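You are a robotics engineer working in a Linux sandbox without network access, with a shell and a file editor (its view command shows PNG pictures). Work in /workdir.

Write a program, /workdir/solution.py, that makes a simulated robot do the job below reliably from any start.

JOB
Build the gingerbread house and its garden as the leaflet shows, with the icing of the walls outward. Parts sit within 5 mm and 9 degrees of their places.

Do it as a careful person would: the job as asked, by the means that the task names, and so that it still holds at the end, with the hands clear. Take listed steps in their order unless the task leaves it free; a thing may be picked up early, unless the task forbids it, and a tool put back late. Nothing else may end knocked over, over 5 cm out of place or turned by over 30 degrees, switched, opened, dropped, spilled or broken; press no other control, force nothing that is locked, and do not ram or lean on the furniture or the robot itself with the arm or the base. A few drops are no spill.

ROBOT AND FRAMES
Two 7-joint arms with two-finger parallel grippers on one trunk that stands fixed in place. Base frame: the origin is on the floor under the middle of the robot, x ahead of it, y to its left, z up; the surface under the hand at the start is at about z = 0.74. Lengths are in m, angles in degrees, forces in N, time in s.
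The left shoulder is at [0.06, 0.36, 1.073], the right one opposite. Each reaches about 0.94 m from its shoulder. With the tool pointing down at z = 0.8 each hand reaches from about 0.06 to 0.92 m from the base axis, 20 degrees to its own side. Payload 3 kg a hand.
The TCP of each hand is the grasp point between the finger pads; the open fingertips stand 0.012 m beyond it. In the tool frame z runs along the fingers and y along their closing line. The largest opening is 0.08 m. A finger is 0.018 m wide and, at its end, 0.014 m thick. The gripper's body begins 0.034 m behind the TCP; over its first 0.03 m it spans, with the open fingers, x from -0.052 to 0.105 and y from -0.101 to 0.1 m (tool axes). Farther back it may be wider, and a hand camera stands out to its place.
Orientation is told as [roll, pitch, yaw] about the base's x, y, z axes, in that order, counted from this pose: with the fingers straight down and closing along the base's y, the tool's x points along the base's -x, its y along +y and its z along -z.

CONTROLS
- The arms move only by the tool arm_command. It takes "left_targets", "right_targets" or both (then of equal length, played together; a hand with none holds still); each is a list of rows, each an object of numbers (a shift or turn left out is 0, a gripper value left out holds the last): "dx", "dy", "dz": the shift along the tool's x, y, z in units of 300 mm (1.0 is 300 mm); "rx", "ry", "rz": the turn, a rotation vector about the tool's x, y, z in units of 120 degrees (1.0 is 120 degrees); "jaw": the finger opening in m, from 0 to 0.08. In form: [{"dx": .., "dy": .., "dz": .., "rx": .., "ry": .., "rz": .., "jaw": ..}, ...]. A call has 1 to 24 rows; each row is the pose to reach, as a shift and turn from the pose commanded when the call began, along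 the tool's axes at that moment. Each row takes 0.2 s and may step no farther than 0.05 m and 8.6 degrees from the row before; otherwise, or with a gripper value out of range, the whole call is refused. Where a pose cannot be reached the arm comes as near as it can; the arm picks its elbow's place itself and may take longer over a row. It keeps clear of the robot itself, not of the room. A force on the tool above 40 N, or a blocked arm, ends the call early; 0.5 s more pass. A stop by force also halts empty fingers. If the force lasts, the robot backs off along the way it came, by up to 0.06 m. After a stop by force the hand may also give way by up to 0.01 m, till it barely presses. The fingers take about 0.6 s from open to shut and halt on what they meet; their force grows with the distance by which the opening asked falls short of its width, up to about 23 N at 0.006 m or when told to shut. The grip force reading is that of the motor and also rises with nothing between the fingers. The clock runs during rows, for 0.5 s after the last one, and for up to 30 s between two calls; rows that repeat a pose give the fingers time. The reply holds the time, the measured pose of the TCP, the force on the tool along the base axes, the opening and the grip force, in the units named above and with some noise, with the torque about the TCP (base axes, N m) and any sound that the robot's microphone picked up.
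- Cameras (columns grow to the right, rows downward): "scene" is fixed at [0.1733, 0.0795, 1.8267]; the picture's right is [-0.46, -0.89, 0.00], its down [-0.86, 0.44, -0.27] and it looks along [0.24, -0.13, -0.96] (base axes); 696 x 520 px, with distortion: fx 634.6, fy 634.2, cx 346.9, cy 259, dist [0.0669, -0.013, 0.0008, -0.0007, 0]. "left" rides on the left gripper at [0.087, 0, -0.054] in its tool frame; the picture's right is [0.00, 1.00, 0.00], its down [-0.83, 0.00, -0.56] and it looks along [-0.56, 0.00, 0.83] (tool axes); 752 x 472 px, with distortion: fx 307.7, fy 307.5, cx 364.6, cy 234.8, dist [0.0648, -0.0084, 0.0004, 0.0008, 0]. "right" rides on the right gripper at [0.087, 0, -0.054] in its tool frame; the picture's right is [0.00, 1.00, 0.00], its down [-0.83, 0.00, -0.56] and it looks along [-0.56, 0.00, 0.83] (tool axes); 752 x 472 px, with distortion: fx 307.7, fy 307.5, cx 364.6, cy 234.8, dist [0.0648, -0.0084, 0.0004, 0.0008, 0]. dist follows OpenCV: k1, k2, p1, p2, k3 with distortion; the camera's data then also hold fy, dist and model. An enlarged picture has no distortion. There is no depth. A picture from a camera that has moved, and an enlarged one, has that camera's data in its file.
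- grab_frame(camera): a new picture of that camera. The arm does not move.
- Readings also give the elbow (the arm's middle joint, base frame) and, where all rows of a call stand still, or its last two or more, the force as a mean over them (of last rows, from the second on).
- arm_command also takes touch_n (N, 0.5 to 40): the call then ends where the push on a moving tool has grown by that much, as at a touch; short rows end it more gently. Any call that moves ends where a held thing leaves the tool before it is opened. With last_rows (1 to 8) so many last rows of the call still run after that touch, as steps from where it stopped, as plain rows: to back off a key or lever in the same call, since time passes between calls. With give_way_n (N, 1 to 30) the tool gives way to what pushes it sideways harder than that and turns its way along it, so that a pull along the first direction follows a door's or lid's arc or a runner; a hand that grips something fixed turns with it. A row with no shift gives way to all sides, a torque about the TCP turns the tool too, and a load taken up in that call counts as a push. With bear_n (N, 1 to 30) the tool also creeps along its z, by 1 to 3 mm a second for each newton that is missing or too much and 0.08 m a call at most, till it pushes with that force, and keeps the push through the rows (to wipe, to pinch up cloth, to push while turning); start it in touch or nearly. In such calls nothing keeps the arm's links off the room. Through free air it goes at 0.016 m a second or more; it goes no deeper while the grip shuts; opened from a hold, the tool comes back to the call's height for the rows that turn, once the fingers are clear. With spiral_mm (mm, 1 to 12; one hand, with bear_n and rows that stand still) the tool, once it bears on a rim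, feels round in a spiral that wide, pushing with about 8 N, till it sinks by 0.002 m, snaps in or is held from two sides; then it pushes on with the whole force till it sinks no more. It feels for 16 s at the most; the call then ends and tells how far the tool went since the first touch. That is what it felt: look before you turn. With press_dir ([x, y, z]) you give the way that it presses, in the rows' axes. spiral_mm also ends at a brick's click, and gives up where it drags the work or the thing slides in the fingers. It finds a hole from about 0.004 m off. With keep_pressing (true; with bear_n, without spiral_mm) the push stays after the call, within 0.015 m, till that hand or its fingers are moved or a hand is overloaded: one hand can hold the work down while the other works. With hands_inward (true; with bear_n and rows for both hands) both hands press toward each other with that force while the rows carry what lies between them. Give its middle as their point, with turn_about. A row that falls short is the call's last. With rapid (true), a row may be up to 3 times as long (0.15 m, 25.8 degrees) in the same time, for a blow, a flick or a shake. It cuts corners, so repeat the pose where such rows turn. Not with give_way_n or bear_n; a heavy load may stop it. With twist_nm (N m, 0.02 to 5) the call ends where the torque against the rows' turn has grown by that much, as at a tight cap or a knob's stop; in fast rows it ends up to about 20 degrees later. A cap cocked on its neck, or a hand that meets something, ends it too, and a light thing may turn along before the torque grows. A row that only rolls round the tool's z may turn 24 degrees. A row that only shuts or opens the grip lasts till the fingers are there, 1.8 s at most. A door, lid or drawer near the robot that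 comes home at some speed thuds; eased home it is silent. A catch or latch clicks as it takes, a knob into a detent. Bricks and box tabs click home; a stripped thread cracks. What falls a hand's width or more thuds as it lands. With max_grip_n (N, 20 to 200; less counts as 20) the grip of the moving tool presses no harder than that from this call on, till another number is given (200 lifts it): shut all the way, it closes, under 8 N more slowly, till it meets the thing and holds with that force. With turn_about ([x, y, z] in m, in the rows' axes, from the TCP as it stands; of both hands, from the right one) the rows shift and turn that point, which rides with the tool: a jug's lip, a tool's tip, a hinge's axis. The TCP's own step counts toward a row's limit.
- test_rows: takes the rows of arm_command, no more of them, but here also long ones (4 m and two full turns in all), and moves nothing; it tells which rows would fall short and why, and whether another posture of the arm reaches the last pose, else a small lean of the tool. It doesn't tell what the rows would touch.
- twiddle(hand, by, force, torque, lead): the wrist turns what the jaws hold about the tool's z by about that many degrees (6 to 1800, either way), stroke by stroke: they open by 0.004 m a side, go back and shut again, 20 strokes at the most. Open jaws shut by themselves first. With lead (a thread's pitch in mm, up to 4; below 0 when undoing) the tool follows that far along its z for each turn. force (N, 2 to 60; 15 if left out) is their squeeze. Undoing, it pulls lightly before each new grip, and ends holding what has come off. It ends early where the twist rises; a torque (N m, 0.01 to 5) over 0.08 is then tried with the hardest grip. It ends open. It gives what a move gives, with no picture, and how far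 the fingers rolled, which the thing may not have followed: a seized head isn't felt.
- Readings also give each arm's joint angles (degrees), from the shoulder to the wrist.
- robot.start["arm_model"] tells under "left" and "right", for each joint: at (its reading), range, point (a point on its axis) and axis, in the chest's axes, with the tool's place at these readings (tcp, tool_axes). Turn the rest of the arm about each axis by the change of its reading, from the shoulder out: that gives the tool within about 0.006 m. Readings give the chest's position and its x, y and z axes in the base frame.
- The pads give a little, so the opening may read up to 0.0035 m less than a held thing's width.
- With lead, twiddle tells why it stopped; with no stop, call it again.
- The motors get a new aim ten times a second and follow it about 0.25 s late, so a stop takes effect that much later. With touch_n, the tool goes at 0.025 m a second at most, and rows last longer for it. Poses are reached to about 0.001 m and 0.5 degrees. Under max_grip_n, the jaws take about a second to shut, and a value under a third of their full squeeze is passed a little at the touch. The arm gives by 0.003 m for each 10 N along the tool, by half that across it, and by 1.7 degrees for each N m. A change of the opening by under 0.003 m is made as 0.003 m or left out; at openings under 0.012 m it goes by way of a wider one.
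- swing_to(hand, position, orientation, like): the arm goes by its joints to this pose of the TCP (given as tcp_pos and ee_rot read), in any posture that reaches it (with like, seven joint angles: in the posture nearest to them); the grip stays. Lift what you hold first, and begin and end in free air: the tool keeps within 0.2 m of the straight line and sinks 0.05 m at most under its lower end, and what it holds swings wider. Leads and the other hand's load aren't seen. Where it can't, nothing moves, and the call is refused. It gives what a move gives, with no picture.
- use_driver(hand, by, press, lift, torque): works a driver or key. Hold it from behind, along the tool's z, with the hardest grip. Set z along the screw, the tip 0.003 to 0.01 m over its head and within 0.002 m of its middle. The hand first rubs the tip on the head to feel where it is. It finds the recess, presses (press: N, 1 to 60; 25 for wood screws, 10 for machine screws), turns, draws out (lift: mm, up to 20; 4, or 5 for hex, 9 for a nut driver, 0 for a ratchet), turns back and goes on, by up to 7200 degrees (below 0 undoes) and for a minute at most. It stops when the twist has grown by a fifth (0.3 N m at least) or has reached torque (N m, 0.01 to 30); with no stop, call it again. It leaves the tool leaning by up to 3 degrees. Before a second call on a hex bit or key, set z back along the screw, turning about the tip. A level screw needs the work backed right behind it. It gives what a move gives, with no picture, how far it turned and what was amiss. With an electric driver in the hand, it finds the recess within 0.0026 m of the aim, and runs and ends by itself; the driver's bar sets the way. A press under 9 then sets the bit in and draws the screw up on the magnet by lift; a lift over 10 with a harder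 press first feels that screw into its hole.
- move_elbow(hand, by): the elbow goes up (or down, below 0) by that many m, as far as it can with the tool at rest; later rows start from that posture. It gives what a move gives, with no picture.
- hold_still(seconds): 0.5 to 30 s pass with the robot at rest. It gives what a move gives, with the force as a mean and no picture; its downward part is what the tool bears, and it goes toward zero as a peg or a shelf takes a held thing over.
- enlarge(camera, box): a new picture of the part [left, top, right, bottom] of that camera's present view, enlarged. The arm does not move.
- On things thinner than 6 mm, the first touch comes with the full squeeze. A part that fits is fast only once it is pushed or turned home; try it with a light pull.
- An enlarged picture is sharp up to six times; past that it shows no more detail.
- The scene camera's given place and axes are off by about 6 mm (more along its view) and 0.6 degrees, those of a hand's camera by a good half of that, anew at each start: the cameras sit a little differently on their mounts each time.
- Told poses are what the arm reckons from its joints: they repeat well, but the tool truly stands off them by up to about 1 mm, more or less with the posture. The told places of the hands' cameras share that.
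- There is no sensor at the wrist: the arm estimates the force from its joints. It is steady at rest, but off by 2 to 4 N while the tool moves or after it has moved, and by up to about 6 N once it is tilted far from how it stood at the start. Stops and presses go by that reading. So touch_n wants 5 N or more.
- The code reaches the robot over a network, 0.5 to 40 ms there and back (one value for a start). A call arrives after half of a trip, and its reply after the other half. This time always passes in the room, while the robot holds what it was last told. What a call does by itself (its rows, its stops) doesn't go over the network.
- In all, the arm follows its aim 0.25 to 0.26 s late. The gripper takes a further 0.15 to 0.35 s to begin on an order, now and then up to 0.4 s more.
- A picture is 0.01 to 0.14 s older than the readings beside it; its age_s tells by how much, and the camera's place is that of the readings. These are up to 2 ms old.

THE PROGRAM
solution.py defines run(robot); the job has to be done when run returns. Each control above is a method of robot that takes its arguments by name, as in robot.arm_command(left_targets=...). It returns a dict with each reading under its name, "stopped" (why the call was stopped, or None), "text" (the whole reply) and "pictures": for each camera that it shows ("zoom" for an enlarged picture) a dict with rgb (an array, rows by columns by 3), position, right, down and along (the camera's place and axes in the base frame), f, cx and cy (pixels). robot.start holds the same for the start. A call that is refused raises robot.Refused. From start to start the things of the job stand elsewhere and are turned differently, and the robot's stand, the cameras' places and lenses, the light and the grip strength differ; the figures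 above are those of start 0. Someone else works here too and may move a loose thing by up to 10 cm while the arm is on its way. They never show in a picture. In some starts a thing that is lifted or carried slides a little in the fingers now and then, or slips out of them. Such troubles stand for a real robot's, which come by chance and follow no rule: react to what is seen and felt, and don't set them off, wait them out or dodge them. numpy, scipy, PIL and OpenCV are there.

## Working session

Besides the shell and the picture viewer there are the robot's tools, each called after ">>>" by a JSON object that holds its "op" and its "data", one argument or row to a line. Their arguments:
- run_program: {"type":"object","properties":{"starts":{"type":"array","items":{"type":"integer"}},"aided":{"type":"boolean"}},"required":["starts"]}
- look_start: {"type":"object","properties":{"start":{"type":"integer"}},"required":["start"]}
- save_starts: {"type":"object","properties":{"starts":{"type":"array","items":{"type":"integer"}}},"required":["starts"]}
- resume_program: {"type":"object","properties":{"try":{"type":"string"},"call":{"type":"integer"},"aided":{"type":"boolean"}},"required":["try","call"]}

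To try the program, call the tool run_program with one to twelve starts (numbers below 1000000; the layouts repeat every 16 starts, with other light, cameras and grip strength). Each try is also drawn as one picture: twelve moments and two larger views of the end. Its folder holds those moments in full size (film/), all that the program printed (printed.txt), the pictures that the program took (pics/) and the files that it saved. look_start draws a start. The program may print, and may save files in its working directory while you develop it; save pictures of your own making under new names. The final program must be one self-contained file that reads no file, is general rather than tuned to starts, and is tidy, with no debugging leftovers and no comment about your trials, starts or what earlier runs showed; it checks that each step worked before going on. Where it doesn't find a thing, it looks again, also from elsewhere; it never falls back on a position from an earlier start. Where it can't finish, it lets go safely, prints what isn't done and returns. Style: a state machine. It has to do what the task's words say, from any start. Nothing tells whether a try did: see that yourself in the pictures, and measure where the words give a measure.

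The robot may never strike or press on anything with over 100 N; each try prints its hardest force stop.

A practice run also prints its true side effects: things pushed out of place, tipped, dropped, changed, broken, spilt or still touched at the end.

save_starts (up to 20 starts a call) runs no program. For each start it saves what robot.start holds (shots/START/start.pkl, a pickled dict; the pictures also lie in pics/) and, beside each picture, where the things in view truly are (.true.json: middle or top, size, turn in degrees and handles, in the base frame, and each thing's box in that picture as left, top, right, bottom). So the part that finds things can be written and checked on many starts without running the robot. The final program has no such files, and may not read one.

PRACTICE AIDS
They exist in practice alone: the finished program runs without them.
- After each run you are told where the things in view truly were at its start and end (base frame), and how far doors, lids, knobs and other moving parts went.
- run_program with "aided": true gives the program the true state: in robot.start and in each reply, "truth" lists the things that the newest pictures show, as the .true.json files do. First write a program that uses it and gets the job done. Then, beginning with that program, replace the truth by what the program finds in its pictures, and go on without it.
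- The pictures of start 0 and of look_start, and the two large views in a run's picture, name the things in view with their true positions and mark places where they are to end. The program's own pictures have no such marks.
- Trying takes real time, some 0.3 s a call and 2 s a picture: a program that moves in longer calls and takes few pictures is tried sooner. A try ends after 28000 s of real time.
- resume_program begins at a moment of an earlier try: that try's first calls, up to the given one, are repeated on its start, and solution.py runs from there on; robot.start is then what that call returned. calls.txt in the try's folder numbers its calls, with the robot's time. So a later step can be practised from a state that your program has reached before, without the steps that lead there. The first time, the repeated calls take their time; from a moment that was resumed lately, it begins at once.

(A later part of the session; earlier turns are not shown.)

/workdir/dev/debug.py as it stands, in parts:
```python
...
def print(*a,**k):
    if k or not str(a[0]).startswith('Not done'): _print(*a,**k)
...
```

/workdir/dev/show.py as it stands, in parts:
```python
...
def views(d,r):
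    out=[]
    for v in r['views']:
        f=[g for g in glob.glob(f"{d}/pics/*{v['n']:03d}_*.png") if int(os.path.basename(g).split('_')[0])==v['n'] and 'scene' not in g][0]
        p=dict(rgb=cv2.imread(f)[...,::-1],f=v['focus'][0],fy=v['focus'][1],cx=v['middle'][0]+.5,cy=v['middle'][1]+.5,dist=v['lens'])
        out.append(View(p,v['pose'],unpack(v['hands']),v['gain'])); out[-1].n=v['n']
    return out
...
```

```bash
cd /workdir/dev; python - <<'E'
p='show.py'; s=open(p).read()
a=s.index("        f=[g for g"); b=s.index("        p=dict")
s=s[:a]+"""        calls=[l.split() for l in open(d+'/calls.txt') if l[0].isdigit()]
        k=[int(l[0]) for l in calls if l[3] in('grab_frame','enlarge')].index(v['n'])
        f=sorted((g for g in glob.glob(d+'/pics/*.png') if '/000_' not in g),key=lambda g:int(os.path.basename(g).split('_')[0]))[k]
"""+s[b:]
open(p,'w').write(s)
E
python show.py 011_start16 75 79 83 87 011_start17 170 178; cp ../pics/a.png ../pics/b.png; python show.py 011_start17 222 f226
```

```text
(no output)
```

View /workdir/pics/b.png

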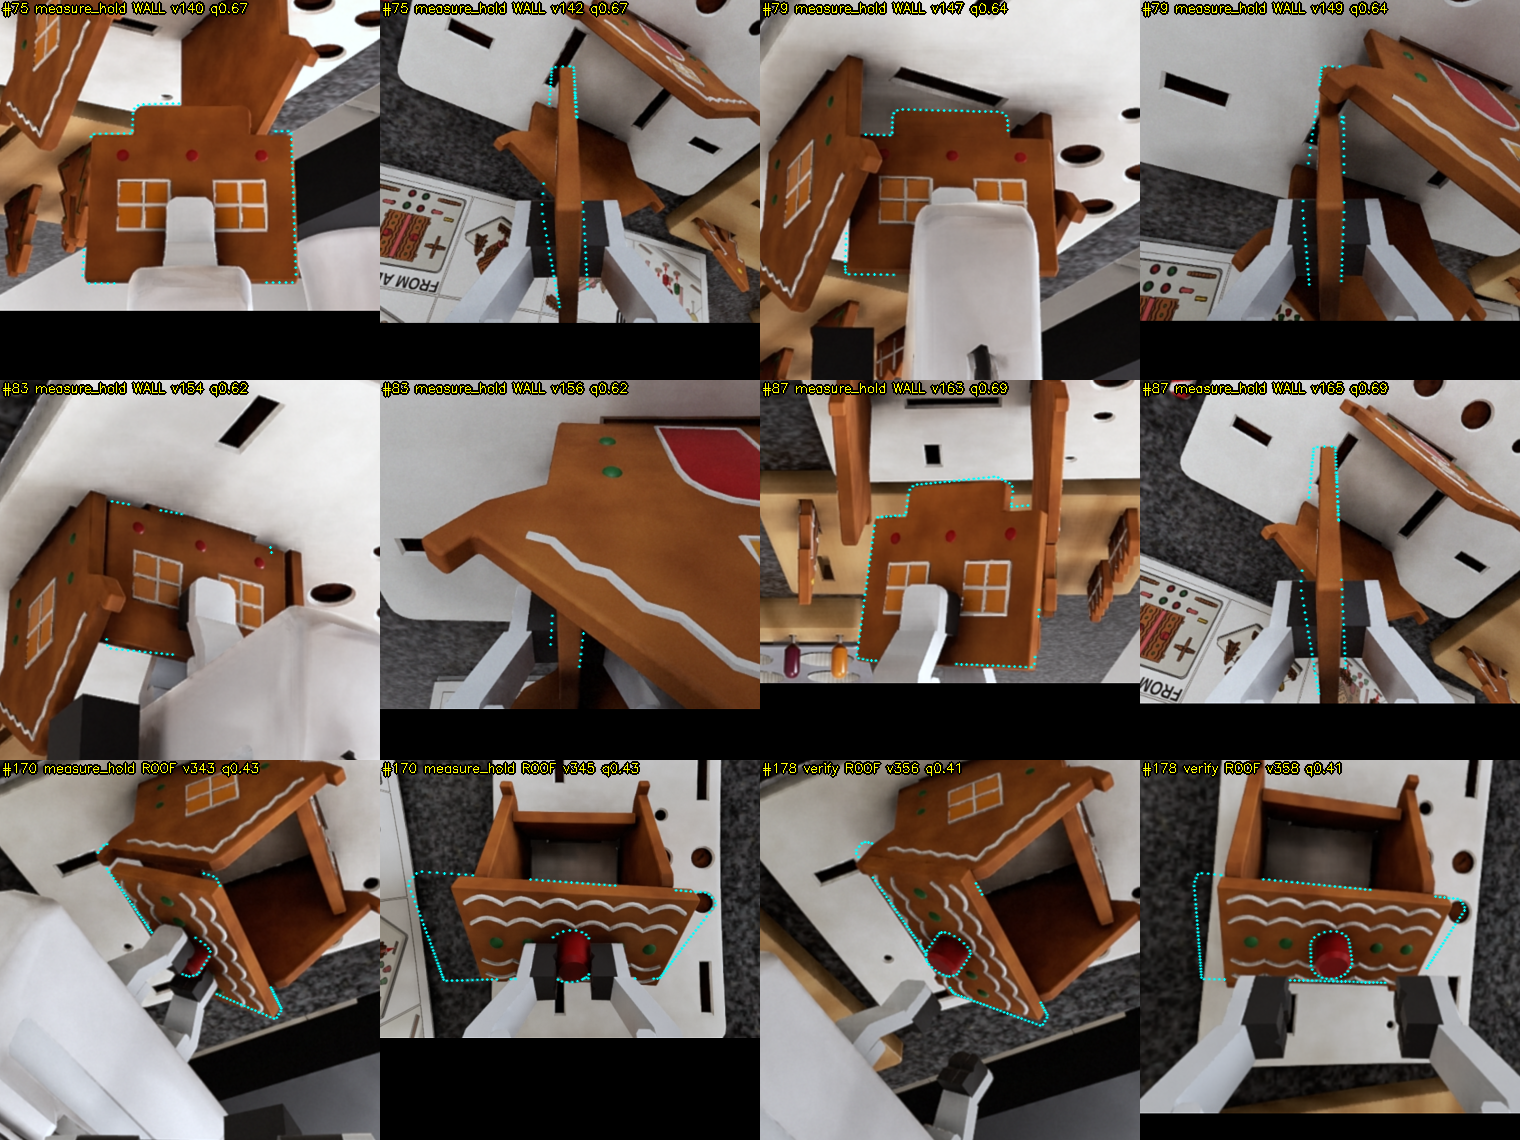

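```bash
cd /workdir; cat > solution.py <<'E'
import numpy as np, cv2
def run(robot):
    s=robot.start; h='right' if s['right_tcp_pos'][2]<s['left_tcp_pos'][2] else 'left'
    w=20 if h=='right' else 8; ims=[]
    def g(o): return robot.arm_command(**{h+'_targets':[{'jaw':o/1000}]*4})
    def pic(t):
        im=robot.grab_frame(camera=h)['pictures'][h]['rgb'][...,::-1].copy(); cv2.putText(im,t,(160,130),0,.7,(0,255,255),2); ims.append(im[100:,130:-130])
    pic('open')
    for d in (0,0.5,1,1.5,2,2.5,3,4,5,7):
        r=g(w-d); o=r[h+'_grip_width']*1000; f=r[h+'_gripper_force']; r2=robot.hold_still(seconds=1.5)
        print(d,round(o,1),f,round(r2[h+'_grip_width']*1000,1),r2[h+'_gripper_force'],[l for l in (r['text']+r2['text']).split('\n') if not l.startswith(('left','right','clock','chest'))][:3] if d in(1,7) else '')
        if d in(1,2,3,7): pic('shut %g'%d)
        g(w+8)
        if d in(2,3,7): pic('after %g'%d)
    cv2.imwrite('m.png',np.vstack([np.hstack(ims[:4]),np.hstack(ims[4:])]))
E
sed -n 129,133p runs/011_start16/calls.txt
```

```text
129 187.3 s arm_command
130 189.4 s arm_command
131 190.9 s arm_command
132 192.8 s arm_command
133 196.6 s swing_to
```

>>> {"op": "resume_program", "data": {
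  "try": "011_start18",
  "call": 230
}}

```text
start 18: the program ran to its end; ended at 379 s after 38 calls; force stops 0; side effects: house roof0 broken; picture: runs/012_start18/film.png
truly, at the start (base frame, m): iced house base middle [0.565, -0.07, 0.75], turned -90.0 degrees; back gable middle [0.667, 0.257, 0.798], turned -92.0 degrees; front gable middle [0.609, 0.175, 0.798], turned -92.0 degrees; side wall middle [0.557, 0.271, 0.781], turned -92.0 degrees; side wall middle [0.554, 0.166, 0.781], turned -92.0 degrees; lower tree half middle [0.502, 0.273, 0.783], turned -92.0 degrees; gingerbread fence middle [0.447, 0.275, 0.767], turned -92.0 degrees; lower tree half middle [0.499, 0.167, 0.783], turned -92.0 degrees; gingerbread fence middle [0.444, 0.169, 0.767], turned -92.0 degrees; upper tree half middle [0.663, 0.145, 0.782], turned -92.0 degrees; roof panel middle [0.61, -0.32, 0.769], turned -91.0 degrees; candy cane middle [0.472, -0.303, 0.782], turned -91.0 degrees; upper tree half middle [0.612, 0.287, 0.782], turned -92.0 degrees; roof panel middle [0.608, -0.424, 0.769], turned -91.0 degrees; candy cane middle [0.469, -0.439, 0.782], turned -91.0 degrees; sugar stick middle [0.519, -0.37, 0.765], turned -91.0 degrees
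truly, at the end (base frame, m): iced house base middle [0.565, -0.07, 0.75], turned -90.0 degrees; back gable middle [0.641, -0.07, 0.8], turned 91.0 degrees; front gable middle [0.548, -0.07, 0.8], turned -90.0 degrees; side wall middle [0.595, -0.029, 0.783], turned 180.0 degrees; side wall middle [0.594, -0.112, 0.783], turned 0.0 degrees; lower tree half middle [0.502, 0.273, 0.783], turned -92.0 degrees; gingerbread fence middle [0.447, 0.275, 0.767], turned -92.0 degrees; lower tree half middle [0.499, 0.167, 0.783], turned -92.0 degrees; gingerbread fence middle [0.444, 0.169, 0.767], turned -92.0 degrees; upper tree half middle [0.663, 0.145, 0.782], turned -92.0 degrees; roof panel middle [0.61, -0.32, 0.769], turned -91.0 degrees; candy cane middle [0.472, -0.303, 0.782], turned -92.0 degrees; upper tree half middle [0.612, 0.287, 0.782], turned -92.0 degrees; roof panel middle [0.608, -0.424, 0.769], turned -91.0 degrees; candy cane middle [0.469, -0.439, 0.782], turned -91.0 degrees; sugar stick middle [0.519, -0.37, 0.765], turned -91.0 degrees
0 20.3 0.1 20.3 0.0 
0.5 19.5 1.5 19.5 1.5 
1 19.5 2.4 19.5 2.8 []
1.5 19.2 3.6 19.2 2.8 
2 18.7 3.9 18.2 1.5 
2.5 18.2 3.0 18.2 3.2 
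3 18.2 3.1 18.2 3.4 
4 17.7 6.0 17.7 5.4 
5 17.4 8.6 17.4 8.6 
7 16.6 18.0 16.6 17.8 []
```

>>> {"op": "resume_program", "data": {
  "try": "011_start16",
  "call": 130
}}

```text
start 16: the program ran to its end; ended at 243 s after 38 calls; force stops 0; side effects: none; picture: runs/013_start16/film.png
truly, at the start (base frame, m): iced house base middle [0.47, -0.006, 0.75], turned -88.0 degrees; back gable middle [0.596, 0.32, 0.798], turned -90.0 degrees; front gable middle [0.54, 0.237, 0.798], turned -90.0 degrees; side wall middle [0.486, 0.332, 0.781], turned -90.0 degrees; side wall middle [0.485, 0.226, 0.781], turned -90.0 degrees; lower tree half middle [0.431, 0.333, 0.783], turned -90.0 degrees; gingerbread fence middle [0.376, 0.333, 0.767], turned -90.0 degrees; lower tree half middle [0.43, 0.227, 0.783], turned -90.0 degrees; gingerbread fence middle [0.375, 0.227, 0.767], turned -90.0 degrees; upper tree half middle [0.595, 0.208, 0.782], turned -90.0 degrees; roof panel middle [0.567, -0.263, 0.769], turned -90.0 degrees; candy cane middle [0.429, -0.248, 0.782], turned -90.0 degrees; upper tree half middle [0.541, 0.349, 0.782], turned -90.0 degrees; roof panel middle [0.599, -0.389, 0.769], turned 169.0 degrees; candy cane middle [0.429, -0.384, 0.782], turned -90.0 degrees; sugar stick middle [0.47, -0.175, 0.747], turned 4.0 degrees
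truly, at the end (base frame, m): iced house base middle [0.47, -0.006, 0.75], turned -88.0 degrees; back gable middle [0.546, -0.003, 0.8], turned 91.0 degrees; front gable middle [0.455, -0.007, 0.8], turned -89.0 degrees; side wall middle [0.486, 0.332, 0.781], turned -91.0 degrees; side wall middle [0.485, 0.226, 0.781], turned -90.0 degrees; lower tree half middle [0.431, 0.333, 0.783], turned -91.0 degrees; gingerbread fence middle [0.376, 0.333, 0.767], turned -91.0 degrees; lower tree half middle [0.43, 0.227, 0.783], turned -91.0 degrees; gingerbread fence middle [0.375, 0.227, 0.767], turned -91.0 degrees; upper tree half middle [0.595, 0.208, 0.782], turned -91.0 degrees; roof panel middle [0.567, -0.263, 0.769], turned -90.0 degrees; candy cane middle [0.429, -0.248, 0.782], turned -90.0 degrees; upper tree half middle [0.541, 0.349, 0.782], turned -91.0 degrees; roof panel middle [0.599, -0.389, 0.769], turned 169.0 degrees; candy cane middle [0.429, -0.384, 0.782], turned -90.0 degrees; sugar stick middle [0.47, -0.175, 0.747], turned 4.0 degrees
0 8.0 0.1 8.0 0.0 
0.5 8.4 0.0 8.4 0.1 
1 7.7 2.9 7.7 3.1 []
1.5 7.7 6.6 7.7 6.4 
2 7.3 7.7 7.3 7.4 
2.5 7.3 8.3 7.3 8.5 
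3 6.3 23.6 6.3 23.9 
4 5.9 10.3 5.9 10.6 
5 5.9 13.1 5.9 12.5 
7 4.9 32.7 4.9 33.3 []
```

View /workdir/runs/012_start18/m.png

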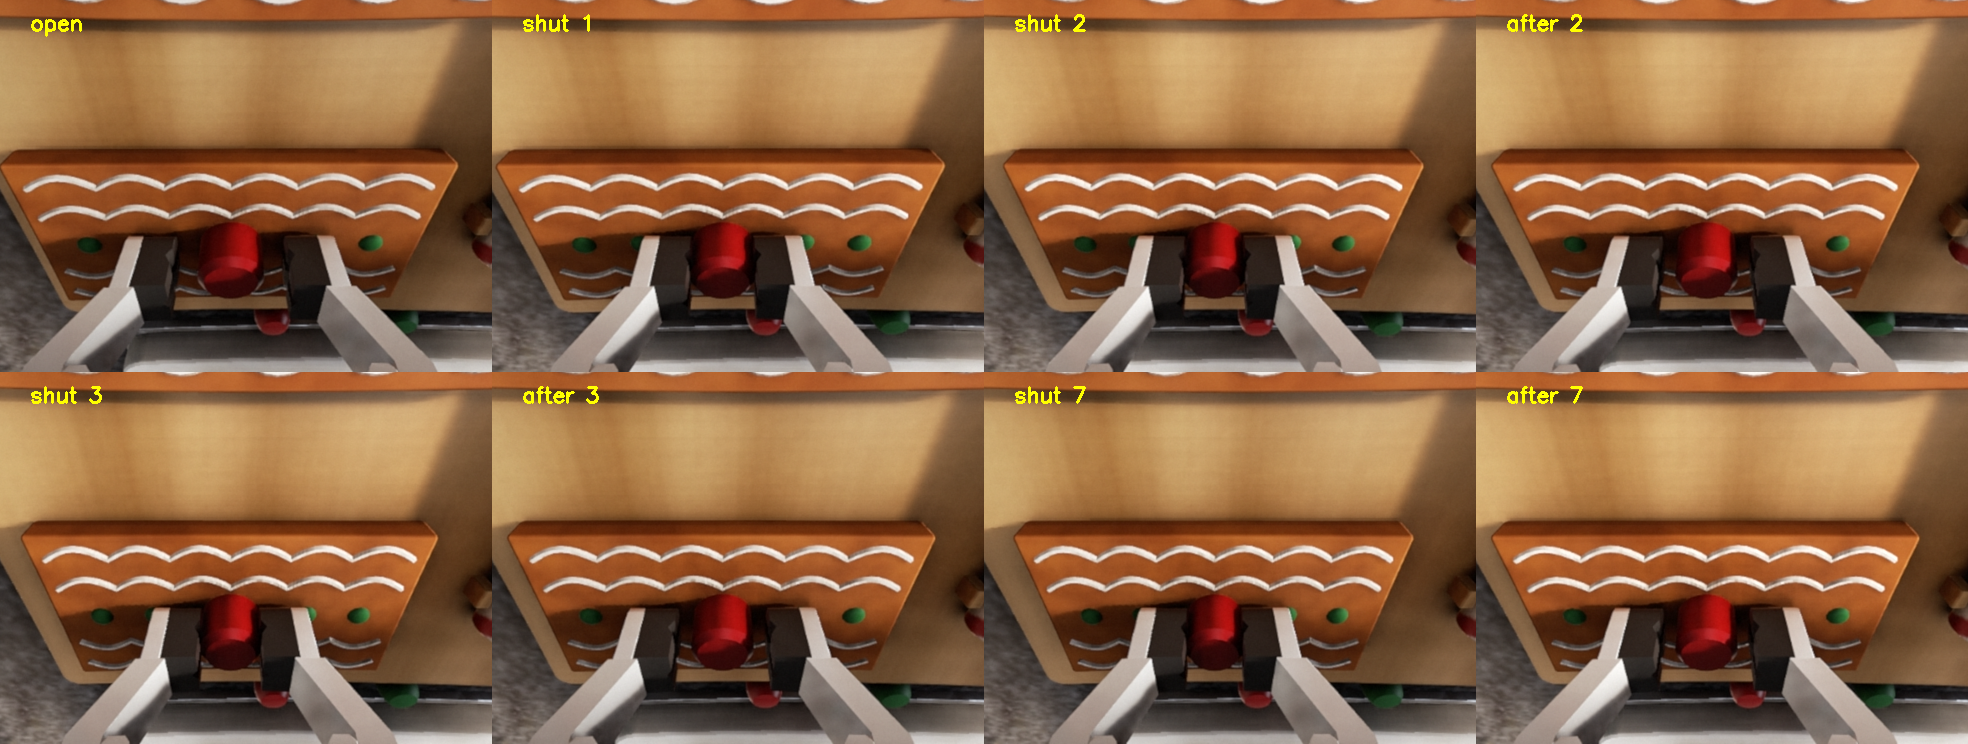

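View /workdir/runs/013_start16/m.png

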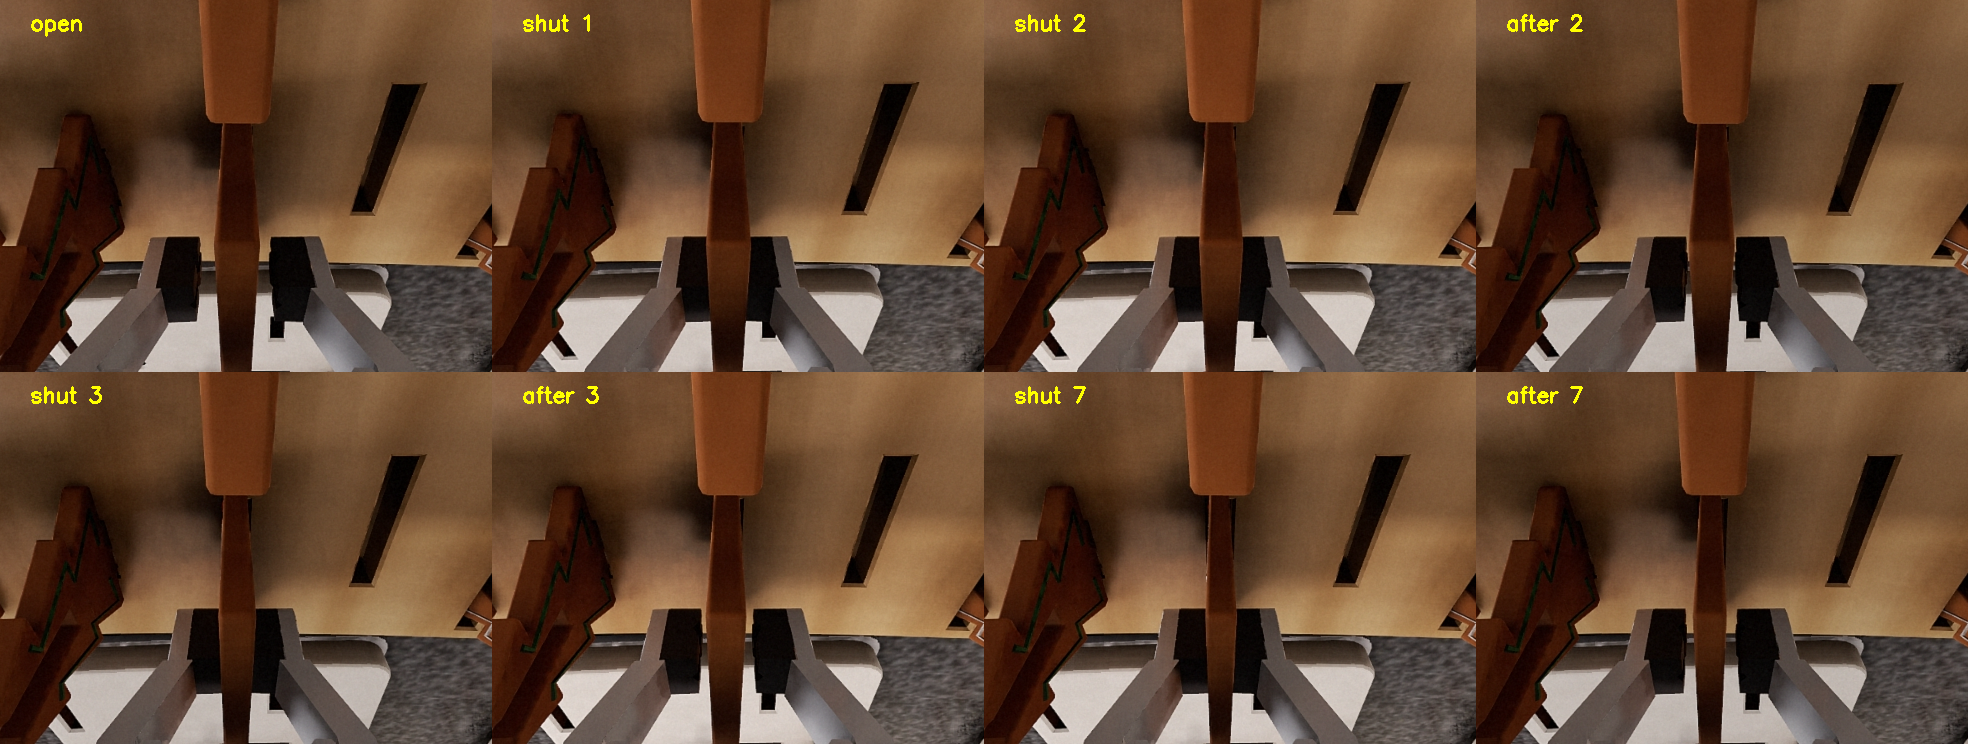

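```bash
cd /workdir; cat > solution.py <<'E'
import numpy as np, cv2
def run(robot):
    s=robot.start; h='right' if s['right_tcp_pos'][2]<s['left_tcp_pos'][2] else 'left'
    w=20 if h=='right' else 8; L=open('log.txt','w')
    def g(o,n=1): return robot.arm_command(**{h+'_targets':[{'jaw':o/1000}]*n})
    def size():
        im=robot.grab_frame(camera=h)['pictures'][h]['rgb'].astype(float); r=im[...,0]/(im[...,1]+1)
        row=(r[262:268].mean(0) if h=='right' else r[343:349].mean(0)); x=np.flatnonzero(row>1.65); return x.max()-x.min()
    print('size',size(),file=L)
    for d in ((0.4,0.7,1,1,1.2,1.2,1.4,1.4,1.6,1.6,1.8,1.8,2,2) if h=='right' else (0.5,1,1,1.3,1.3,1.6,1.6,2,2,2.3,2.3,2.6,2.6,3)):
        R=[g(w-d)]+[robot.hold_still(seconds=t) for t in(0.5,0.5,1,4)]
        a=size(); g(w+10)
        print(d,' '.join('%.1f/%.1f'%(r[h+'_grip_width']*1000,r[h+'_gripper_force']) for r in R),'size',a,size(),file=L)
E
```

```text
(no output)
```

>>> {"op": "resume_program", "data": {
  "try": "011_start18",
  "call": 230
}}

```text
start 18: the program ran to its end; ended at 473 s after 113 calls; force stops 0; side effects: house roof0 broken; picture: runs/014_start18/film.png
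truly, at the start (base frame, m): iced house base middle [0.565, -0.07, 0.75], turned -90.0 degrees; back gable middle [0.667, 0.257, 0.798], turned -92.0 degrees; front gable middle [0.609, 0.175, 0.798], turned -92.0 degrees; side wall middle [0.557, 0.271, 0.781], turned -92.0 degrees; side wall middle [0.554, 0.166, 0.781], turned -92.0 degrees; lower tree half middle [0.502, 0.273, 0.783], turned -92.0 degrees; gingerbread fence middle [0.447, 0.275, 0.767], turned -92.0 degrees; lower tree half middle [0.499, 0.167, 0.783], turned -92.0 degrees; gingerbread fence middle [0.444, 0.169, 0.767], turned -92.0 degrees; upper tree half middle [0.663, 0.145, 0.782], turned -92.0 degrees; roof panel middle [0.61, -0.32, 0.769], turned -91.0 degrees; candy cane middle [0.472, -0.303, 0.782], turned -91.0 degrees; upper tree half middle [0.612, 0.287, 0.782], turned -92.0 degrees; roof panel middle [0.608, -0.424, 0.769], turned -91.0 degrees; candy cane middle [0.469, -0.439, 0.782], turned -91.0 degrees; sugar stick middle [0.519, -0.37, 0.765], turned -91.0 degrees
truly, at the end (base frame, m): iced house base middle [0.565, -0.07, 0.75], turned -90.0 degrees; back gable middle [0.641, -0.07, 0.8], turned 91.0 degrees; front gable middle [0.548, -0.07, 0.8], turned -90.0 degrees; side wall middle [0.595, -0.029, 0.783], turned 180.0 degrees; side wall middle [0.594, -0.112, 0.783], turned 0.0 degrees; lower tree half middle [0.502, 0.273, 0.783], turned -92.0 degrees; gingerbread fence middle [0.447, 0.275, 0.767], turned -92.0 degrees; lower tree half middle [0.499, 0.167, 0.783], turned -92.0 degrees; gingerbread fence middle [0.444, 0.169, 0.767], turned -92.0 degrees; upper tree half middle [0.663, 0.145, 0.782], turned -92.0 degrees; roof panel middle [0.61,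 -0.32, 0.769], turned -91.0 degrees; candy cane middle [0.472, -0.303, 0.782], turned -92.0 degrees; upper tree half middle [0.612, 0.287, 0.782], turned -92.0 degrees; roof panel middle [0.608, -0.424, 0.769], turned -91.0 degrees; candy cane middle [0.469, -0.439, 0.782], turned -91.0 degrees; sugar stick middle [0.519, -0.37, 0.765], turned -91.0 degrees
```

>>> {"op": "resume_program", "data": {
  "try": "011_start16",
  "call": 130
}}

```text
start 16: the program ran to its end; ended at 333 s after 113 calls; force stops 0; side effects: none; picture: runs/015_start16/film.png
truly, at the start (base frame, m): iced house base middle [0.47, -0.006, 0.75], turned -88.0 degrees; back gable middle [0.596, 0.32, 0.798], turned -90.0 degrees; front gable middle [0.54, 0.237, 0.798], turned -90.0 degrees; side wall middle [0.486, 0.332, 0.781], turned -90.0 degrees; side wall middle [0.485, 0.226, 0.781], turned -90.0 degrees; lower tree half middle [0.431, 0.333, 0.783], turned -90.0 degrees; gingerbread fence middle [0.376, 0.333, 0.767], turned -90.0 degrees; lower tree half middle [0.43, 0.227, 0.783], turned -90.0 degrees; gingerbread fence middle [0.375, 0.227, 0.767], turned -90.0 degrees; upper tree half middle [0.595, 0.208, 0.782], turned -90.0 degrees; roof panel middle [0.567, -0.263, 0.769], turned -90.0 degrees; candy cane middle [0.429, -0.248, 0.782], turned -90.0 degrees; upper tree half middle [0.541, 0.349, 0.782], turned -90.0 degrees; roof panel middle [0.599, -0.389, 0.769], turned 169.0 degrees; candy cane middle [0.429, -0.384, 0.782], turned -90.0 degrees; sugar stick middle [0.47, -0.175, 0.747], turned 4.0 degrees
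truly, at the end (base frame, m): iced house base middle [0.47, -0.006, 0.75], turned -88.0 degrees; back gable middle [0.546, -0.003, 0.8], turned 91.0 degrees; front gable middle [0.455, -0.007, 0.8], turned -89.0 degrees; side wall middle [0.486, 0.332, 0.781], turned -91.0 degrees; side wall middle [0.484, 0.226, 0.781], turned -91.0 degrees; lower tree half middle [0.431, 0.333, 0.783], turned -91.0 degrees; gingerbread fence middle [0.376, 0.333, 0.767], turned -91.0 degrees; lower tree half middle [0.43, 0.227, 0.783], turned -91.0 degrees; gingerbread fence middle [0.375, 0.227, 0.767], turned -91.0 degrees; upper tree half middle [0.595, 0.208, 0.782], turned -91.0 degrees; roof panel middle [0.567, -0.263, 0.769], turned -90.0 degrees; candy cane middle [0.429, -0.248, 0.782], turned -90.0 degrees; upper tree half middle [0.541, 0.349, 0.782], turned -91.0 degrees; roof panel middle [0.599, -0.389, 0.769], turned 169.0 degrees; candy cane middle [0.429, -0.384, 0.782], turned -90.0 degrees; sugar stick middle [0.47, -0.175, 0.747], turned 4.0 degrees
```

```bash
cd /workdir; cat runs/014*/log.txt runs/015*/log.txt
```

```text
size 524
0.4 19.8/1.3 19.5/1.6 19.5/2.1 19.5/1.4 19.5/1.4 size 521 524
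0.7 17.2/27.1 16.1/24.7 19.2/0.1 19.2/0.1 19.2/0.1 size 507 506
1 19.2/0.0 19.2/0.1 19.2/0.1 19.2/0.0 19.2/0.0 size 507 507
1 19.2/0.0 19.2/0.1 19.2/0.0 19.2/0.1 19.2/0.1 size 507 507
1.2 19.2/0.1 19.2/0.1 19.2/0.0 19.2/0.0 19.2/0.1 size 507 506
1.2 19.2/0.0 19.2/0.0 19.2/0.2 19.2/0.0 19.2/0.0 size 507 506
1.4 18.5/0.8 18.5/0.8 18.5/0.2 18.5/0.5 18.5/0.5 size 505 506
1.4 18.5/0.7 18.5/0.4 18.5/0.7 18.5/0.2 18.5/0.1 size 506 506
1.6 18.5/0.1 18.5/0.0 18.5/0.1 18.5/0.0 18.5/0.8 size 506 506
1.6 18.7/0.1 18.7/0.1 18.7/0.1 18.7/0.1 18.7/0.1 size 506 506
1.8 18.7/0.1 18.7/0.1 18.7/0.0 18.7/0.0 18.7/0.1 size 506 506
1.8 18.7/0.1 18.7/0.0 18.7/0.0 18.7/0.0 18.7/0.0 size 507 506
2 18.2/2.5 18.2/1.6 18.2/2.4 18.2/1.5 18.2/1.1 size 502 505
2 18.5/0.6 18.2/0.2 18.2/0.8 18.2/1.0 18.2/0.7 size 505 507
size 711
0.5 6.6/20.5 7.7/0.1 7.3/0.6 7.3/1.0 7.3/0.6 size 711 711
1 7.3/1.4 7.3/1.6 7.3/1.5 7.3/1.4 7.3/1.4 size 711 712
1 7.3/2.2 7.3/1.7 7.3/2.1 7.3/1.8 7.3/2.2 size 711 711
1.3 7.3/2.4 7.3/1.6 7.3/2.5 7.3/2.3 7.3/2.6 size 711 711
1.3 7.3/2.6 7.3/2.6 7.3/2.1 7.3/2.3 7.3/2.5 size 711 711
1.6 7.3/2.7 7.3/2.5 7.3/2.7 7.3/2.4 7.3/2.5 size 711 711
1.6 7.3/2.3 7.3/2.4 7.3/2.5 7.3/2.4 7.3/2.1 size 712 712
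2 11.2/0.0 5.9/27.1 5.9/26.5 5.9/26.4 5.9/26.7 size 711 711
2 6.3/2.9 6.3/3.1 6.3/2.4 6.3/3.0 6.3/2.8 size 711 711
2.3 6.3/4.3 6.3/5.0 6.3/4.3 6.3/5.6 6.3/4.9 size 711 711
2.3 6.6/0.1 6.6/0.1 6.6/0.0 6.6/0.0 6.6/0.1 size 711 711
2.6 6.3/3.9 6.3/4.1 6.3/3.3 6.3/3.1 6.3/3.6 size 711 711
2.6 6.3/5.0 6.3/5.6 6.3/5.0 6.3/5.3 6.3/5.4 size 711 711
3 6.3/5.3 6.3/5.4 6.3/5.3 6.3/5.5 6.3/5.4 size 711 711
```

```bash
cd /workdir; cat > solution.py <<'E'
import numpy as np
def run(robot):
    L=open('log.txt','w'); h='right'
    def rd(r): return '%.1f/%.0f'%(r[h+'_grip_width']*1000,r[h+'_gripper_force'])
    def g(o,n=1,**k): return robot.arm_command(**{h+'_targets':[dict(jaw=o/1000,**k)]*n})
    for name,a,b,n in (('big',30,19.3,40),('small',22.6,19.3,40),('moving',30,19.3,40),('thin',10.4,7,30)):
        odd=[];fin=[]
        for i in range(n):
            g(a,3); r0=g(b,dz=0.002*(-1)**i) if name=='moving' else g(b); r1=robot.hold_still(seconds=0.6)
            v=np.array([r[h+'_grip_width']*1000 for r in(r0,r1)]); fin.append(v[1])
            if abs(v-b).max()>0.6: odd.append(rd(r0)+' '+rd(r1)+' '+rd(robot.hold_still(seconds=1)))
        print(name,'final %.2f+-%.2f'%(np.median(fin),np.std(fin)),len(odd),odd,file=L)
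E
```

```text
(no output)
```

>>> {"op": "run_program", "data": {
  "starts": [18],
  "aided": true
}}

```text
start 18: the program ran to its end; ended at 545 s after 454 calls; force stops 0; side effects: none; picture: runs/016_start18/film.png
truly, at the start (base frame, m): iced house base middle [0.565, -0.07, 0.75], turned -90.0 degrees; back gable middle [0.667, 0.257, 0.798], turned -92.0 degrees; front gable middle [0.609, 0.175, 0.798], turned -92.0 degrees; side wall middle [0.557, 0.271, 0.781], turned -92.0 degrees; side wall middle [0.554, 0.166, 0.781], turned -92.0 degrees; lower tree half middle [0.502, 0.273, 0.783], turned -92.0 degrees; gingerbread fence middle [0.447, 0.275, 0.767], turned -92.0 degrees; lower tree half middle [0.499, 0.167, 0.783], turned -92.0 degrees; gingerbread fence middle [0.444, 0.169, 0.767], turned -92.0 degrees; upper tree half middle [0.663, 0.145, 0.782], turned -92.0 degrees; roof panel middle [0.61, -0.32, 0.769], turned -91.0 degrees; candy cane middle [0.472, -0.303, 0.782], turned -91.0 degrees; upper tree half middle [0.612, 0.287, 0.782], turned -92.0 degrees; roof panel middle [0.608, -0.424, 0.769], turned -91.0 degrees; candy cane middle [0.469, -0.439, 0.782], turned -91.0 degrees; sugar stick middle [0.519, -0.37, 0.765], turned -91.0 degrees
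truly, at the end (base frame, m): iced house base middle [0.565, -0.07, 0.75], turned -90.0 degrees; back gable middle [0.667, 0.257, 0.798], turned -92.0 degrees; front gable middle [0.609, 0.175, 0.798], turned -92.0 degrees; side wall middle [0.557, 0.271, 0.781], turned -92.0 degrees; side wall middle [0.554, 0.166, 0.781], turned -92.0 degrees; lower tree half middle [0.502, 0.273, 0.783], turned -92.0 degrees; gingerbread fence middle [0.447, 0.275, 0.767], turned -92.0 degrees; lower tree half middle [0.499, 0.167, 0.783], turned -92.0 degrees; gingerbread fence middle [0.444, 0.169, 0.767], turned -92.0 degrees; upper tree half middle [0.663, 0.145, 0.782], turned -92.0 degrees; roof panel middle [0.61, -0.32, 0.769], turned -91.0 degrees; candy cane middle [0.472, -0.303, 0.782], turned -91.0 degrees; upper tree half middle [0.612, 0.287, 0.782], turned -92.0 degrees; roof panel middle [0.608, -0.424, 0.769], turned -91.0 degrees; candy cane middle [0.469, -0.439, 0.782], turned -91.0 degrees; sugar stick middle [0.519, -0.37, 0.765], turned -91.0 degrees
```

```bash
cd /workdir; cat runs/016*/log.txt; head -20 runs/016*/calls.txt | tr '\n' ';'
```

```text
big final 19.20+-0.00 0 []
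small final 19.20+-0.00 0 []
moving final 19.20+-0.00 0 []
thin final 6.90+-0.46 4 ['7.8/0 7.8/0 7.8/0', '7.8/0 7.8/0 7.8/0', '6.0/0 6.0/0 6.0/0', '6.0/0 6.0/0 6.0/0']
1 2.0 s arm_command;2 3.1 s arm_command;3 4.2 s hold_still;4 5.7 s arm_command;5 6.8 s arm_command;6 7.9 s hold_still;7 9.4 s arm_command;8 10.6 s arm_command;9 11.7 s hold_still;10 13.0 s arm_command;11 14.1 s arm_command;12 15.2 s hold_still;13 16.7 s arm_command;14 17.8 s arm_command;15 18.9 s hold_still;16 20.4 s arm_command;17 21.4 s arm_command;18 22.5 s hold_still;19 24.0 s arm_command;20 25.1 s arm_command;
```

```bash
cd /workdir; cat > solution.py <<'E'
import numpy as np
def run(robot):
    L=open('log.txt','w'); h='right'
    def rd(r): return '%.1f/%.0f'%(r[h+'_grip_width']*1000,r[h+'_gripper_force'])
    def g(o,n=1,**k): return robot.arm_command(**{h+'_targets':[dict(jaw=o/1000)]*n},**k)
    print(rd(g(0,5)),rd(robot.hold_still(seconds=5)),file=L); g(30)
    for w in np.arange(19,13,-.25):
        g(w+6); r=g(w,4)
        if r[h+'_gripper_force']>0.9: break
    w+=.25; print('w',w,rd(r),file=L)
    for name,a,d,k in (('far',10,.4,{}),('far',10,.8,{}),('far',10,1.5,{}),('far',10,3,{}),('near',2.5,.8,{}),('near',1.8,1.5,{}),('max',10,.8,dict(max_grip_n=20)),('max',10,1.5,dict(max_grip_n=20))):
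        out=[]
        for i in range(20):
            g(w+a,2); r0=g(w-d,**k); r1=robot.hold_still(seconds=0.6)
            out.append(rd(r0)+('' if abs(r0[h+'_gripper_force']-r1[h+'_gripper_force'])<2 else '>'+rd(r1)))
        print(name,d,' '.join(out),file=L)
E
```

```text
(no output)
```

>>> {"op": "resume_program", "data": {
  "try": "011_start18",
  "call": 230
}}

```text
start 18: the program ran to its end; ended at 933 s after 515 calls; force stops 0; side effects: house roof0 broken; house roof0 is still touched; picture: runs/017_start18/film.png
truly, at the start (base frame, m): iced house base middle [0.565, -0.07, 0.75], turned -90.0 degrees; back gable middle [0.667, 0.257, 0.798], turned -92.0 degrees; front gable middle [0.609, 0.175, 0.798], turned -92.0 degrees; side wall middle [0.557, 0.271, 0.781], turned -92.0 degrees; side wall middle [0.554, 0.166, 0.781], turned -92.0 degrees; lower tree half middle [0.502, 0.273, 0.783], turned -92.0 degrees; gingerbread fence middle [0.447, 0.275, 0.767], turned -92.0 degrees; lower tree half middle [0.499, 0.167, 0.783], turned -92.0 degrees; gingerbread fence middle [0.444, 0.169, 0.767], turned -92.0 degrees; upper tree half middle [0.663, 0.145, 0.782], turned -92.0 degrees; roof panel middle [0.61, -0.32, 0.769], turned -91.0 degrees; candy cane middle [0.472, -0.303, 0.782], turned -91.0 degrees; upper tree half middle [0.612, 0.287, 0.782], turned -92.0 degrees; roof panel middle [0.608, -0.424, 0.769], turned -91.0 degrees; candy cane middle [0.469, -0.439, 0.782], turned -91.0 degrees; sugar stick middle [0.519, -0.37, 0.765], turned -91.0 degrees
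truly, at the end (base frame, m): iced house base middle [0.565, -0.07, 0.75], turned -90.0 degrees; back gable middle [0.641, -0.07, 0.8], turned 91.0 degrees; front gable middle [0.548, -0.07, 0.8], turned -90.0 degrees; side wall middle [0.595, -0.029, 0.783], turned 180.0 degrees; side wall middle [0.594, -0.112, 0.783], turned 0.0 degrees; lower tree half middle [0.502, 0.273, 0.783], turned -92.0 degrees; gingerbread fence middle [0.447, 0.275, 0.767], turned -92.0 degrees; lower tree half middle [0.499, 0.167, 0.783], turned -92.0 degrees; gingerbread fence middle [0.444, 0.169, 0.767], turned -92.0 degrees; upper tree half middle [0.663, 0.145, 0.782], turned -92.0 degrees; roof panel middle [0.61, -0.32, 0.769], turned -91.0 degrees; candy cane middle [0.472, -0.303, 0.782], turned -92.0 degrees; upper tree half middle [0.612, 0.287, 0.782], turned -92.0 degrees; roof panel middle [0.608, -0.424, 0.769], turned -91.0 degrees; candy cane middle [0.469, -0.439, 0.782], turned -91.0 degrees; sugar stick middle [0.519, -0.37, 0.765], turned -91.0 degrees
```

```bash
cd /workdir; cat runs/017*/log.txt
```

```text
14.8/33 13.3/34
w 15.5 13.5/29
far 0.4 13.5/29 13.5/30 13.5/30 13.5/30 13.5/29 13.5/30 13.5/30 13.5/29 13.5/29 13.5/29 13.5/30 13.5/29 13.5/30 13.5/30 13.5/30 13.5/30 13.5/29 13.5/29 13.5/29 13.5/30
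far 0.8 15.3/2 15.3/4 15.3/3 15.3/4 15.3/3 15.3/4 15.3/4 15.3/4 15.3/4 15.3/3 15.3/4 15.3/4 15.3/3 15.3/4 15.3/4 15.3/3 15.3/3 15.3/4 15.3/3 15.3/4
far 1.5 15.3/4 15.3/3 15.3/3 15.3/3 15.3/4 15.3/3 15.3/4 15.3/4 15.3/4 15.3/3 15.3/4 15.3/4 15.3/3 15.3/4 15.3/3 15.3/4 15.3/4 15.3/4 15.3/4 15.3/4
far 3 14.8/9 14.8/8 14.8/8 14.8/9 14.8/9 14.8/8 14.8/9 14.8/9 14.8/9 14.8/9 14.8/9 14.8/9 14.8/9 14.8/9 14.8/9 14.8/8 14.8/9 14.8/8 14.8/9 14.8/9
near 0.8 15.3/2 15.3/3 15.3/3 15.3/3 15.3/4 15.3/3 15.3/4 15.3/3 15.3/3 15.3/4 15.3/3 15.3/4 15.3/3 15.3/4 15.3/3 15.3/4 15.3/4 15.3/4 15.3/3 15.3/4
near 1.5 15.3/4 15.3/3 15.3/3 15.3/3 15.3/3 15.3/4 15.3/4 15.3/3>14.8/12 15.1/5 15.1/4 15.3/4 15.3/3 15.3/4 15.3/4 15.3/3 15.3/3 15.3/3 15.3/4 15.3/4 15.3/4
max 0.8 15.3/4 15.3/4 15.3/4 13.5/31 15.3/3 13.5/32 15.3/3 13.5/32 15.3/3 15.3/4 15.3/4 15.3/4 14.8/32 15.3/3 15.3/3 15.3/4 15.3/3 15.3/4 15.3/3 15.3/4
max 1.5 15.3/4 15.3/4 15.3/4 15.1/5 15.1/4 15.3/4 15.3/4 15.3/4 15.3/3 15.1/5 15.3/5 15.3/4 15.3/4 15.3/5 15.3/3 15.3/3 15.3/4 15.3/3 15.3/4 15.3/3
```

```bash
cd /workdir; python - <<'E'
import numpy as np
L=[l.split() for l in open('runs/017_start18/calls.txt') if l[0].isdigit()]
t=np.array([float(l[1]) for l in L]); d=np.diff(t)[-480:].reshape(8,20,3)
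for k,n in enumerate(['far .4','far .8','far 1.5','far 3','near .8','near 1.5','max .8','max 1.5']): print(n,d[k,:,1].round(1), d[k,:3,0].round(1))
for r in('014_start18','015_start16'):
    L=[l.split() for l in open(f'runs/{r}/calls.txt') if l[0].isdigit()]
    t=np.array([float(l[1]) for l in L]); print(np.diff(t)[-112:].reshape(14,8)[:,0].round(1))
E
```

```text
far .4 [1.3 1.3 1.2 1.3 1.2 1.2 1.3 1.3 1.2 1.3 1.2 1.2 1.2 1.2 1.2 1.3 1.3 1.2
 1.3 1.2] [1.3 1.3 1.3]
far .8 [1.1 1.1 1.1 0.9 0.9 1.1 1.1 1.1 1.2 0.9 1.1 0.9 0.9 1.1 1.1 1.1 1.4 0.9
 1.1 0.9] [1.3 1.3 1.3]
far 1.5 [1.1 1.1 0.9 1.1 1.1 1.1 1.1 1.2 1.1 1.1 1.1 0.9 1.2 1.1 1.1 1.  1.1 1.1
 1.1 0.9] [1.3 1.3 1.8]
far 3 [1.1 1.1 1.1 1.2 0.9 1.1 1.2 0.9 1.1 1.1 1.1 1.2 1.1 1.3 0.9 1.1 1.1 1.1
 0.9 1.2] [1.1 1.2 1.3]
near .8 [1.2 1.3 1.2 1.3 1.2 1.3 1.2 1.3 1.2 1.3 1.2 1.2 1.2 1.3 1.2 1.3 1.2 1.3
 1.2 1.3] [1.5 0.9 0.9]
near 1.5 [0.9 0.9 1.1 1.1 1.2 1.1 1.  0.9 1.2 1.2 0.9 0.9 1.1 0.9 1.2 0.9 1.1 1.1
 0.9 1.1] [0.9 0.9 0.9]
max .8 [1.3 1.3 1.3 1.5 1.1 1.4 1.4 1.4 1.3 1.1 1.4 1.1 1.3 1.1 1.1 1.1 1.5 1.5
 1.2 1.1] [1.1 1.1 1.4]
max 1.5 [1.3 1.2 1.3 1.1 1.3 1.1 1.2 1.1 1.1 1.2 1.1 1.3 1.1 1.1 1.4 1.3 1.3 1.1
 1.1 1.3] [1.3 1.1 1.1]
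[1.1 1.3 0.9 0.9 1.1 1.4 1.2 1.2 1.2 1.2 1.2 5.6 1.1 1. ]
[1.1 1.2 1.2 0.9 0.9 0.9 1.2 1.6 0.9 1.1 1.1 1.1 1.1 1.2]
```

```bash
cd /workdir; cat > solution.py <<'E'
import numpy as np, itertools
def run(robot):
    s=robot.start; h='right' if s['right_tcp_pos'][2]<s['left_tcp_pos'][2] else 'left'
    w=20 if h=='right' else 8; L=open('log.txt','w')
    def rd(r): return '%.1f/%.0f'%(r[h+'_grip_width']*1000,r[h+'_gripper_force'])
    def g(o,n=1,**k): return robot.arm_command(**{h+'_targets':[dict(jaw=o/1000)]*n},**k)
    for d,a in ((1.2,14),(1.2,5),(1.5,14),(1.5,5),(1.8,14),(2.1,14),(2.5,14),(3,14)):
        out=[]
        for i in range(14):
            g(w+a,2); r0=g(w-d); r1=robot.hold_still(seconds=1.5)
            out.append(rd(r0)+('' if abs(r0[h+'_gripper_force']-r1[h+'_gripper_force'])<1.5 else '>'+rd(r1)))
        print(d,a,' '.join(out),file=L)
E
```

```text
(no output)
```

>>> {"op": "resume_program", "data": {
  "try": "011_start18",
  "call": 230
}}

```text
start 18: the program ran to its end; ended at 844 s after 336 calls; force stops 0; side effects: house roof0 broken; house roof0 is still touched; picture: runs/018_start18/film.png
truly, at the start (base frame, m): iced house base middle [0.565, -0.07, 0.75], turned -90.0 degrees; back gable middle [0.667, 0.257, 0.798], turned -92.0 degrees; front gable middle [0.609, 0.175, 0.798], turned -92.0 degrees; side wall middle [0.557, 0.271, 0.781], turned -92.0 degrees; side wall middle [0.554, 0.166, 0.781], turned -92.0 degrees; lower tree half middle [0.502, 0.273, 0.783], turned -92.0 degrees; gingerbread fence middle [0.447, 0.275, 0.767], turned -92.0 degrees; lower tree half middle [0.499, 0.167, 0.783], turned -92.0 degrees; gingerbread fence middle [0.444, 0.169, 0.767], turned -92.0 degrees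; upper tree half middle [0.663, 0.145, 0.782], turned -92.0 degrees; roof panel middle [0.61, -0.32, 0.769], turned -91.0 degrees; candy cane middle [0.472, -0.303, 0.782], turned -91.0 degrees; upper tree half middle [0.612, 0.287, 0.782], turned -92.0 degrees; roof panel middle [0.608, -0.424, 0.769], turned -91.0 degrees; candy cane middle [0.469, -0.439, 0.782], turned -91.0 degrees; sugar stick middle [0.519, -0.37, 0.765], turned -91.0 degrees
truly, at the end (base frame, m): iced house base middle [0.565, -0.07, 0.75], turned -90.0 degrees; back gable middle [0.641, -0.07, 0.8], turned 91.0 degrees; front gable middle [0.548, -0.07, 0.8], turned -90.0 degrees; side wall middle [0.595, -0.029, 0.783], turned 180.0 degrees; side wall middle [0.594, -0.112, 0.783], turned 0.0 degrees; lower tree half middle [0.502, 0.273, 0.783], turned -92.0 degrees; gingerbread fence middle [0.447, 0.275, 0.767], turned -92.0 degrees; lower tree half middle [0.499, 0.167, 0.783], turned -92.0 degrees; gingerbread fence middle [0.444, 0.169, 0.767], turned -92.0 degrees; upper tree half middle [0.663, 0.145, 0.782], turned -92.0 degrees; roof panel middle [0.61, -0.32, 0.769], turned -91.0 degrees; candy cane middle [0.472, -0.303, 0.782], turned -92.0 degrees; upper tree half middle [0.612, 0.287, 0.782], turned -92.0 degrees; roof panel middle [0.608, -0.424, 0.769], turned -91.0 degrees; candy cane middle [0.469, -0.439, 0.782], turned -91.0 degrees; sugar stick middle [0.519, -0.37, 0.765], turned -91.0 degrees
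```

>>> {"op": "resume_program", "data": {
  "try": "011_start16",
  "call": 130
}}

```text
start 16: the program ran to its end; ended at 673 s after 336 calls; force stops 0; side effects: house wall1 is still touched; picture: runs/019_start16/film.png
truly, at the start (base frame, m): iced house base middle [0.47, -0.006, 0.75], turned -88.0 degrees; back gable middle [0.596, 0.32, 0.798], turned -90.0 degrees; front gable middle [0.54, 0.237, 0.798], turned -90.0 degrees; side wall middle [0.486, 0.332, 0.781], turned -90.0 degrees; side wall middle [0.485, 0.226, 0.781], turned -90.0 degrees; lower tree half middle [0.431, 0.333, 0.783], turned -90.0 degrees; gingerbread fence middle [0.376, 0.333, 0.767], turned -90.0 degrees; lower tree half middle [0.43, 0.227, 0.783], turned -90.0 degrees; gingerbread fence middle [0.375, 0.227, 0.767], turned -90.0 degrees; upper tree half middle [0.595, 0.208, 0.782], turned -90.0 degrees; roof panel middle [0.567, -0.263, 0.769], turned -90.0 degrees; candy cane middle [0.429, -0.248, 0.782], turned -90.0 degrees; upper tree half middle [0.541, 0.349, 0.782], turned -90.0 degrees; roof panel middle [0.599, -0.389, 0.769], turned 169.0 degrees; candy cane middle [0.429, -0.384, 0.782], turned -90.0 degrees; sugar stick middle [0.47, -0.175, 0.747], turned 4.0 degrees
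truly, at the end (base frame, m): iced house base middle [0.47, -0.006, 0.75], turned -88.0 degrees; back gable middle [0.546, -0.003, 0.8], turned 91.0 degrees; front gable middle [0.455, -0.007, 0.8], turned -89.0 degrees; side wall middle [0.486, 0.332, 0.781], turned -91.0 degrees; side wall middle [0.485, 0.226, 0.781], turned -91.0 degrees; lower tree half middle [0.431, 0.333, 0.783], turned -91.0 degrees; gingerbread fence middle [0.376, 0.333, 0.767], turned -91.0 degrees; lower tree half middle [0.43, 0.227, 0.783], turned -90.0 degrees; gingerbread fence middle [0.375, 0.227, 0.767], turned -90.0 degrees; upper tree half middle [0.595, 0.208, 0.782], turned -90.0 degrees; roof panel middle [0.567, -0.263, 0.769], turned -90.0 degrees; candy cane middle [0.429, -0.248, 0.782], turned -90.0 degrees; upper tree half middle [0.541, 0.349, 0.782], turned -91.0 degrees; roof panel middle [0.599, -0.389, 0.769], turned 169.0 degrees; candy cane middle [0.429, -0.384, 0.782], turned -90.0 degrees; sugar stick middle [0.47, -0.175, 0.747], turned 4.0 degrees
```

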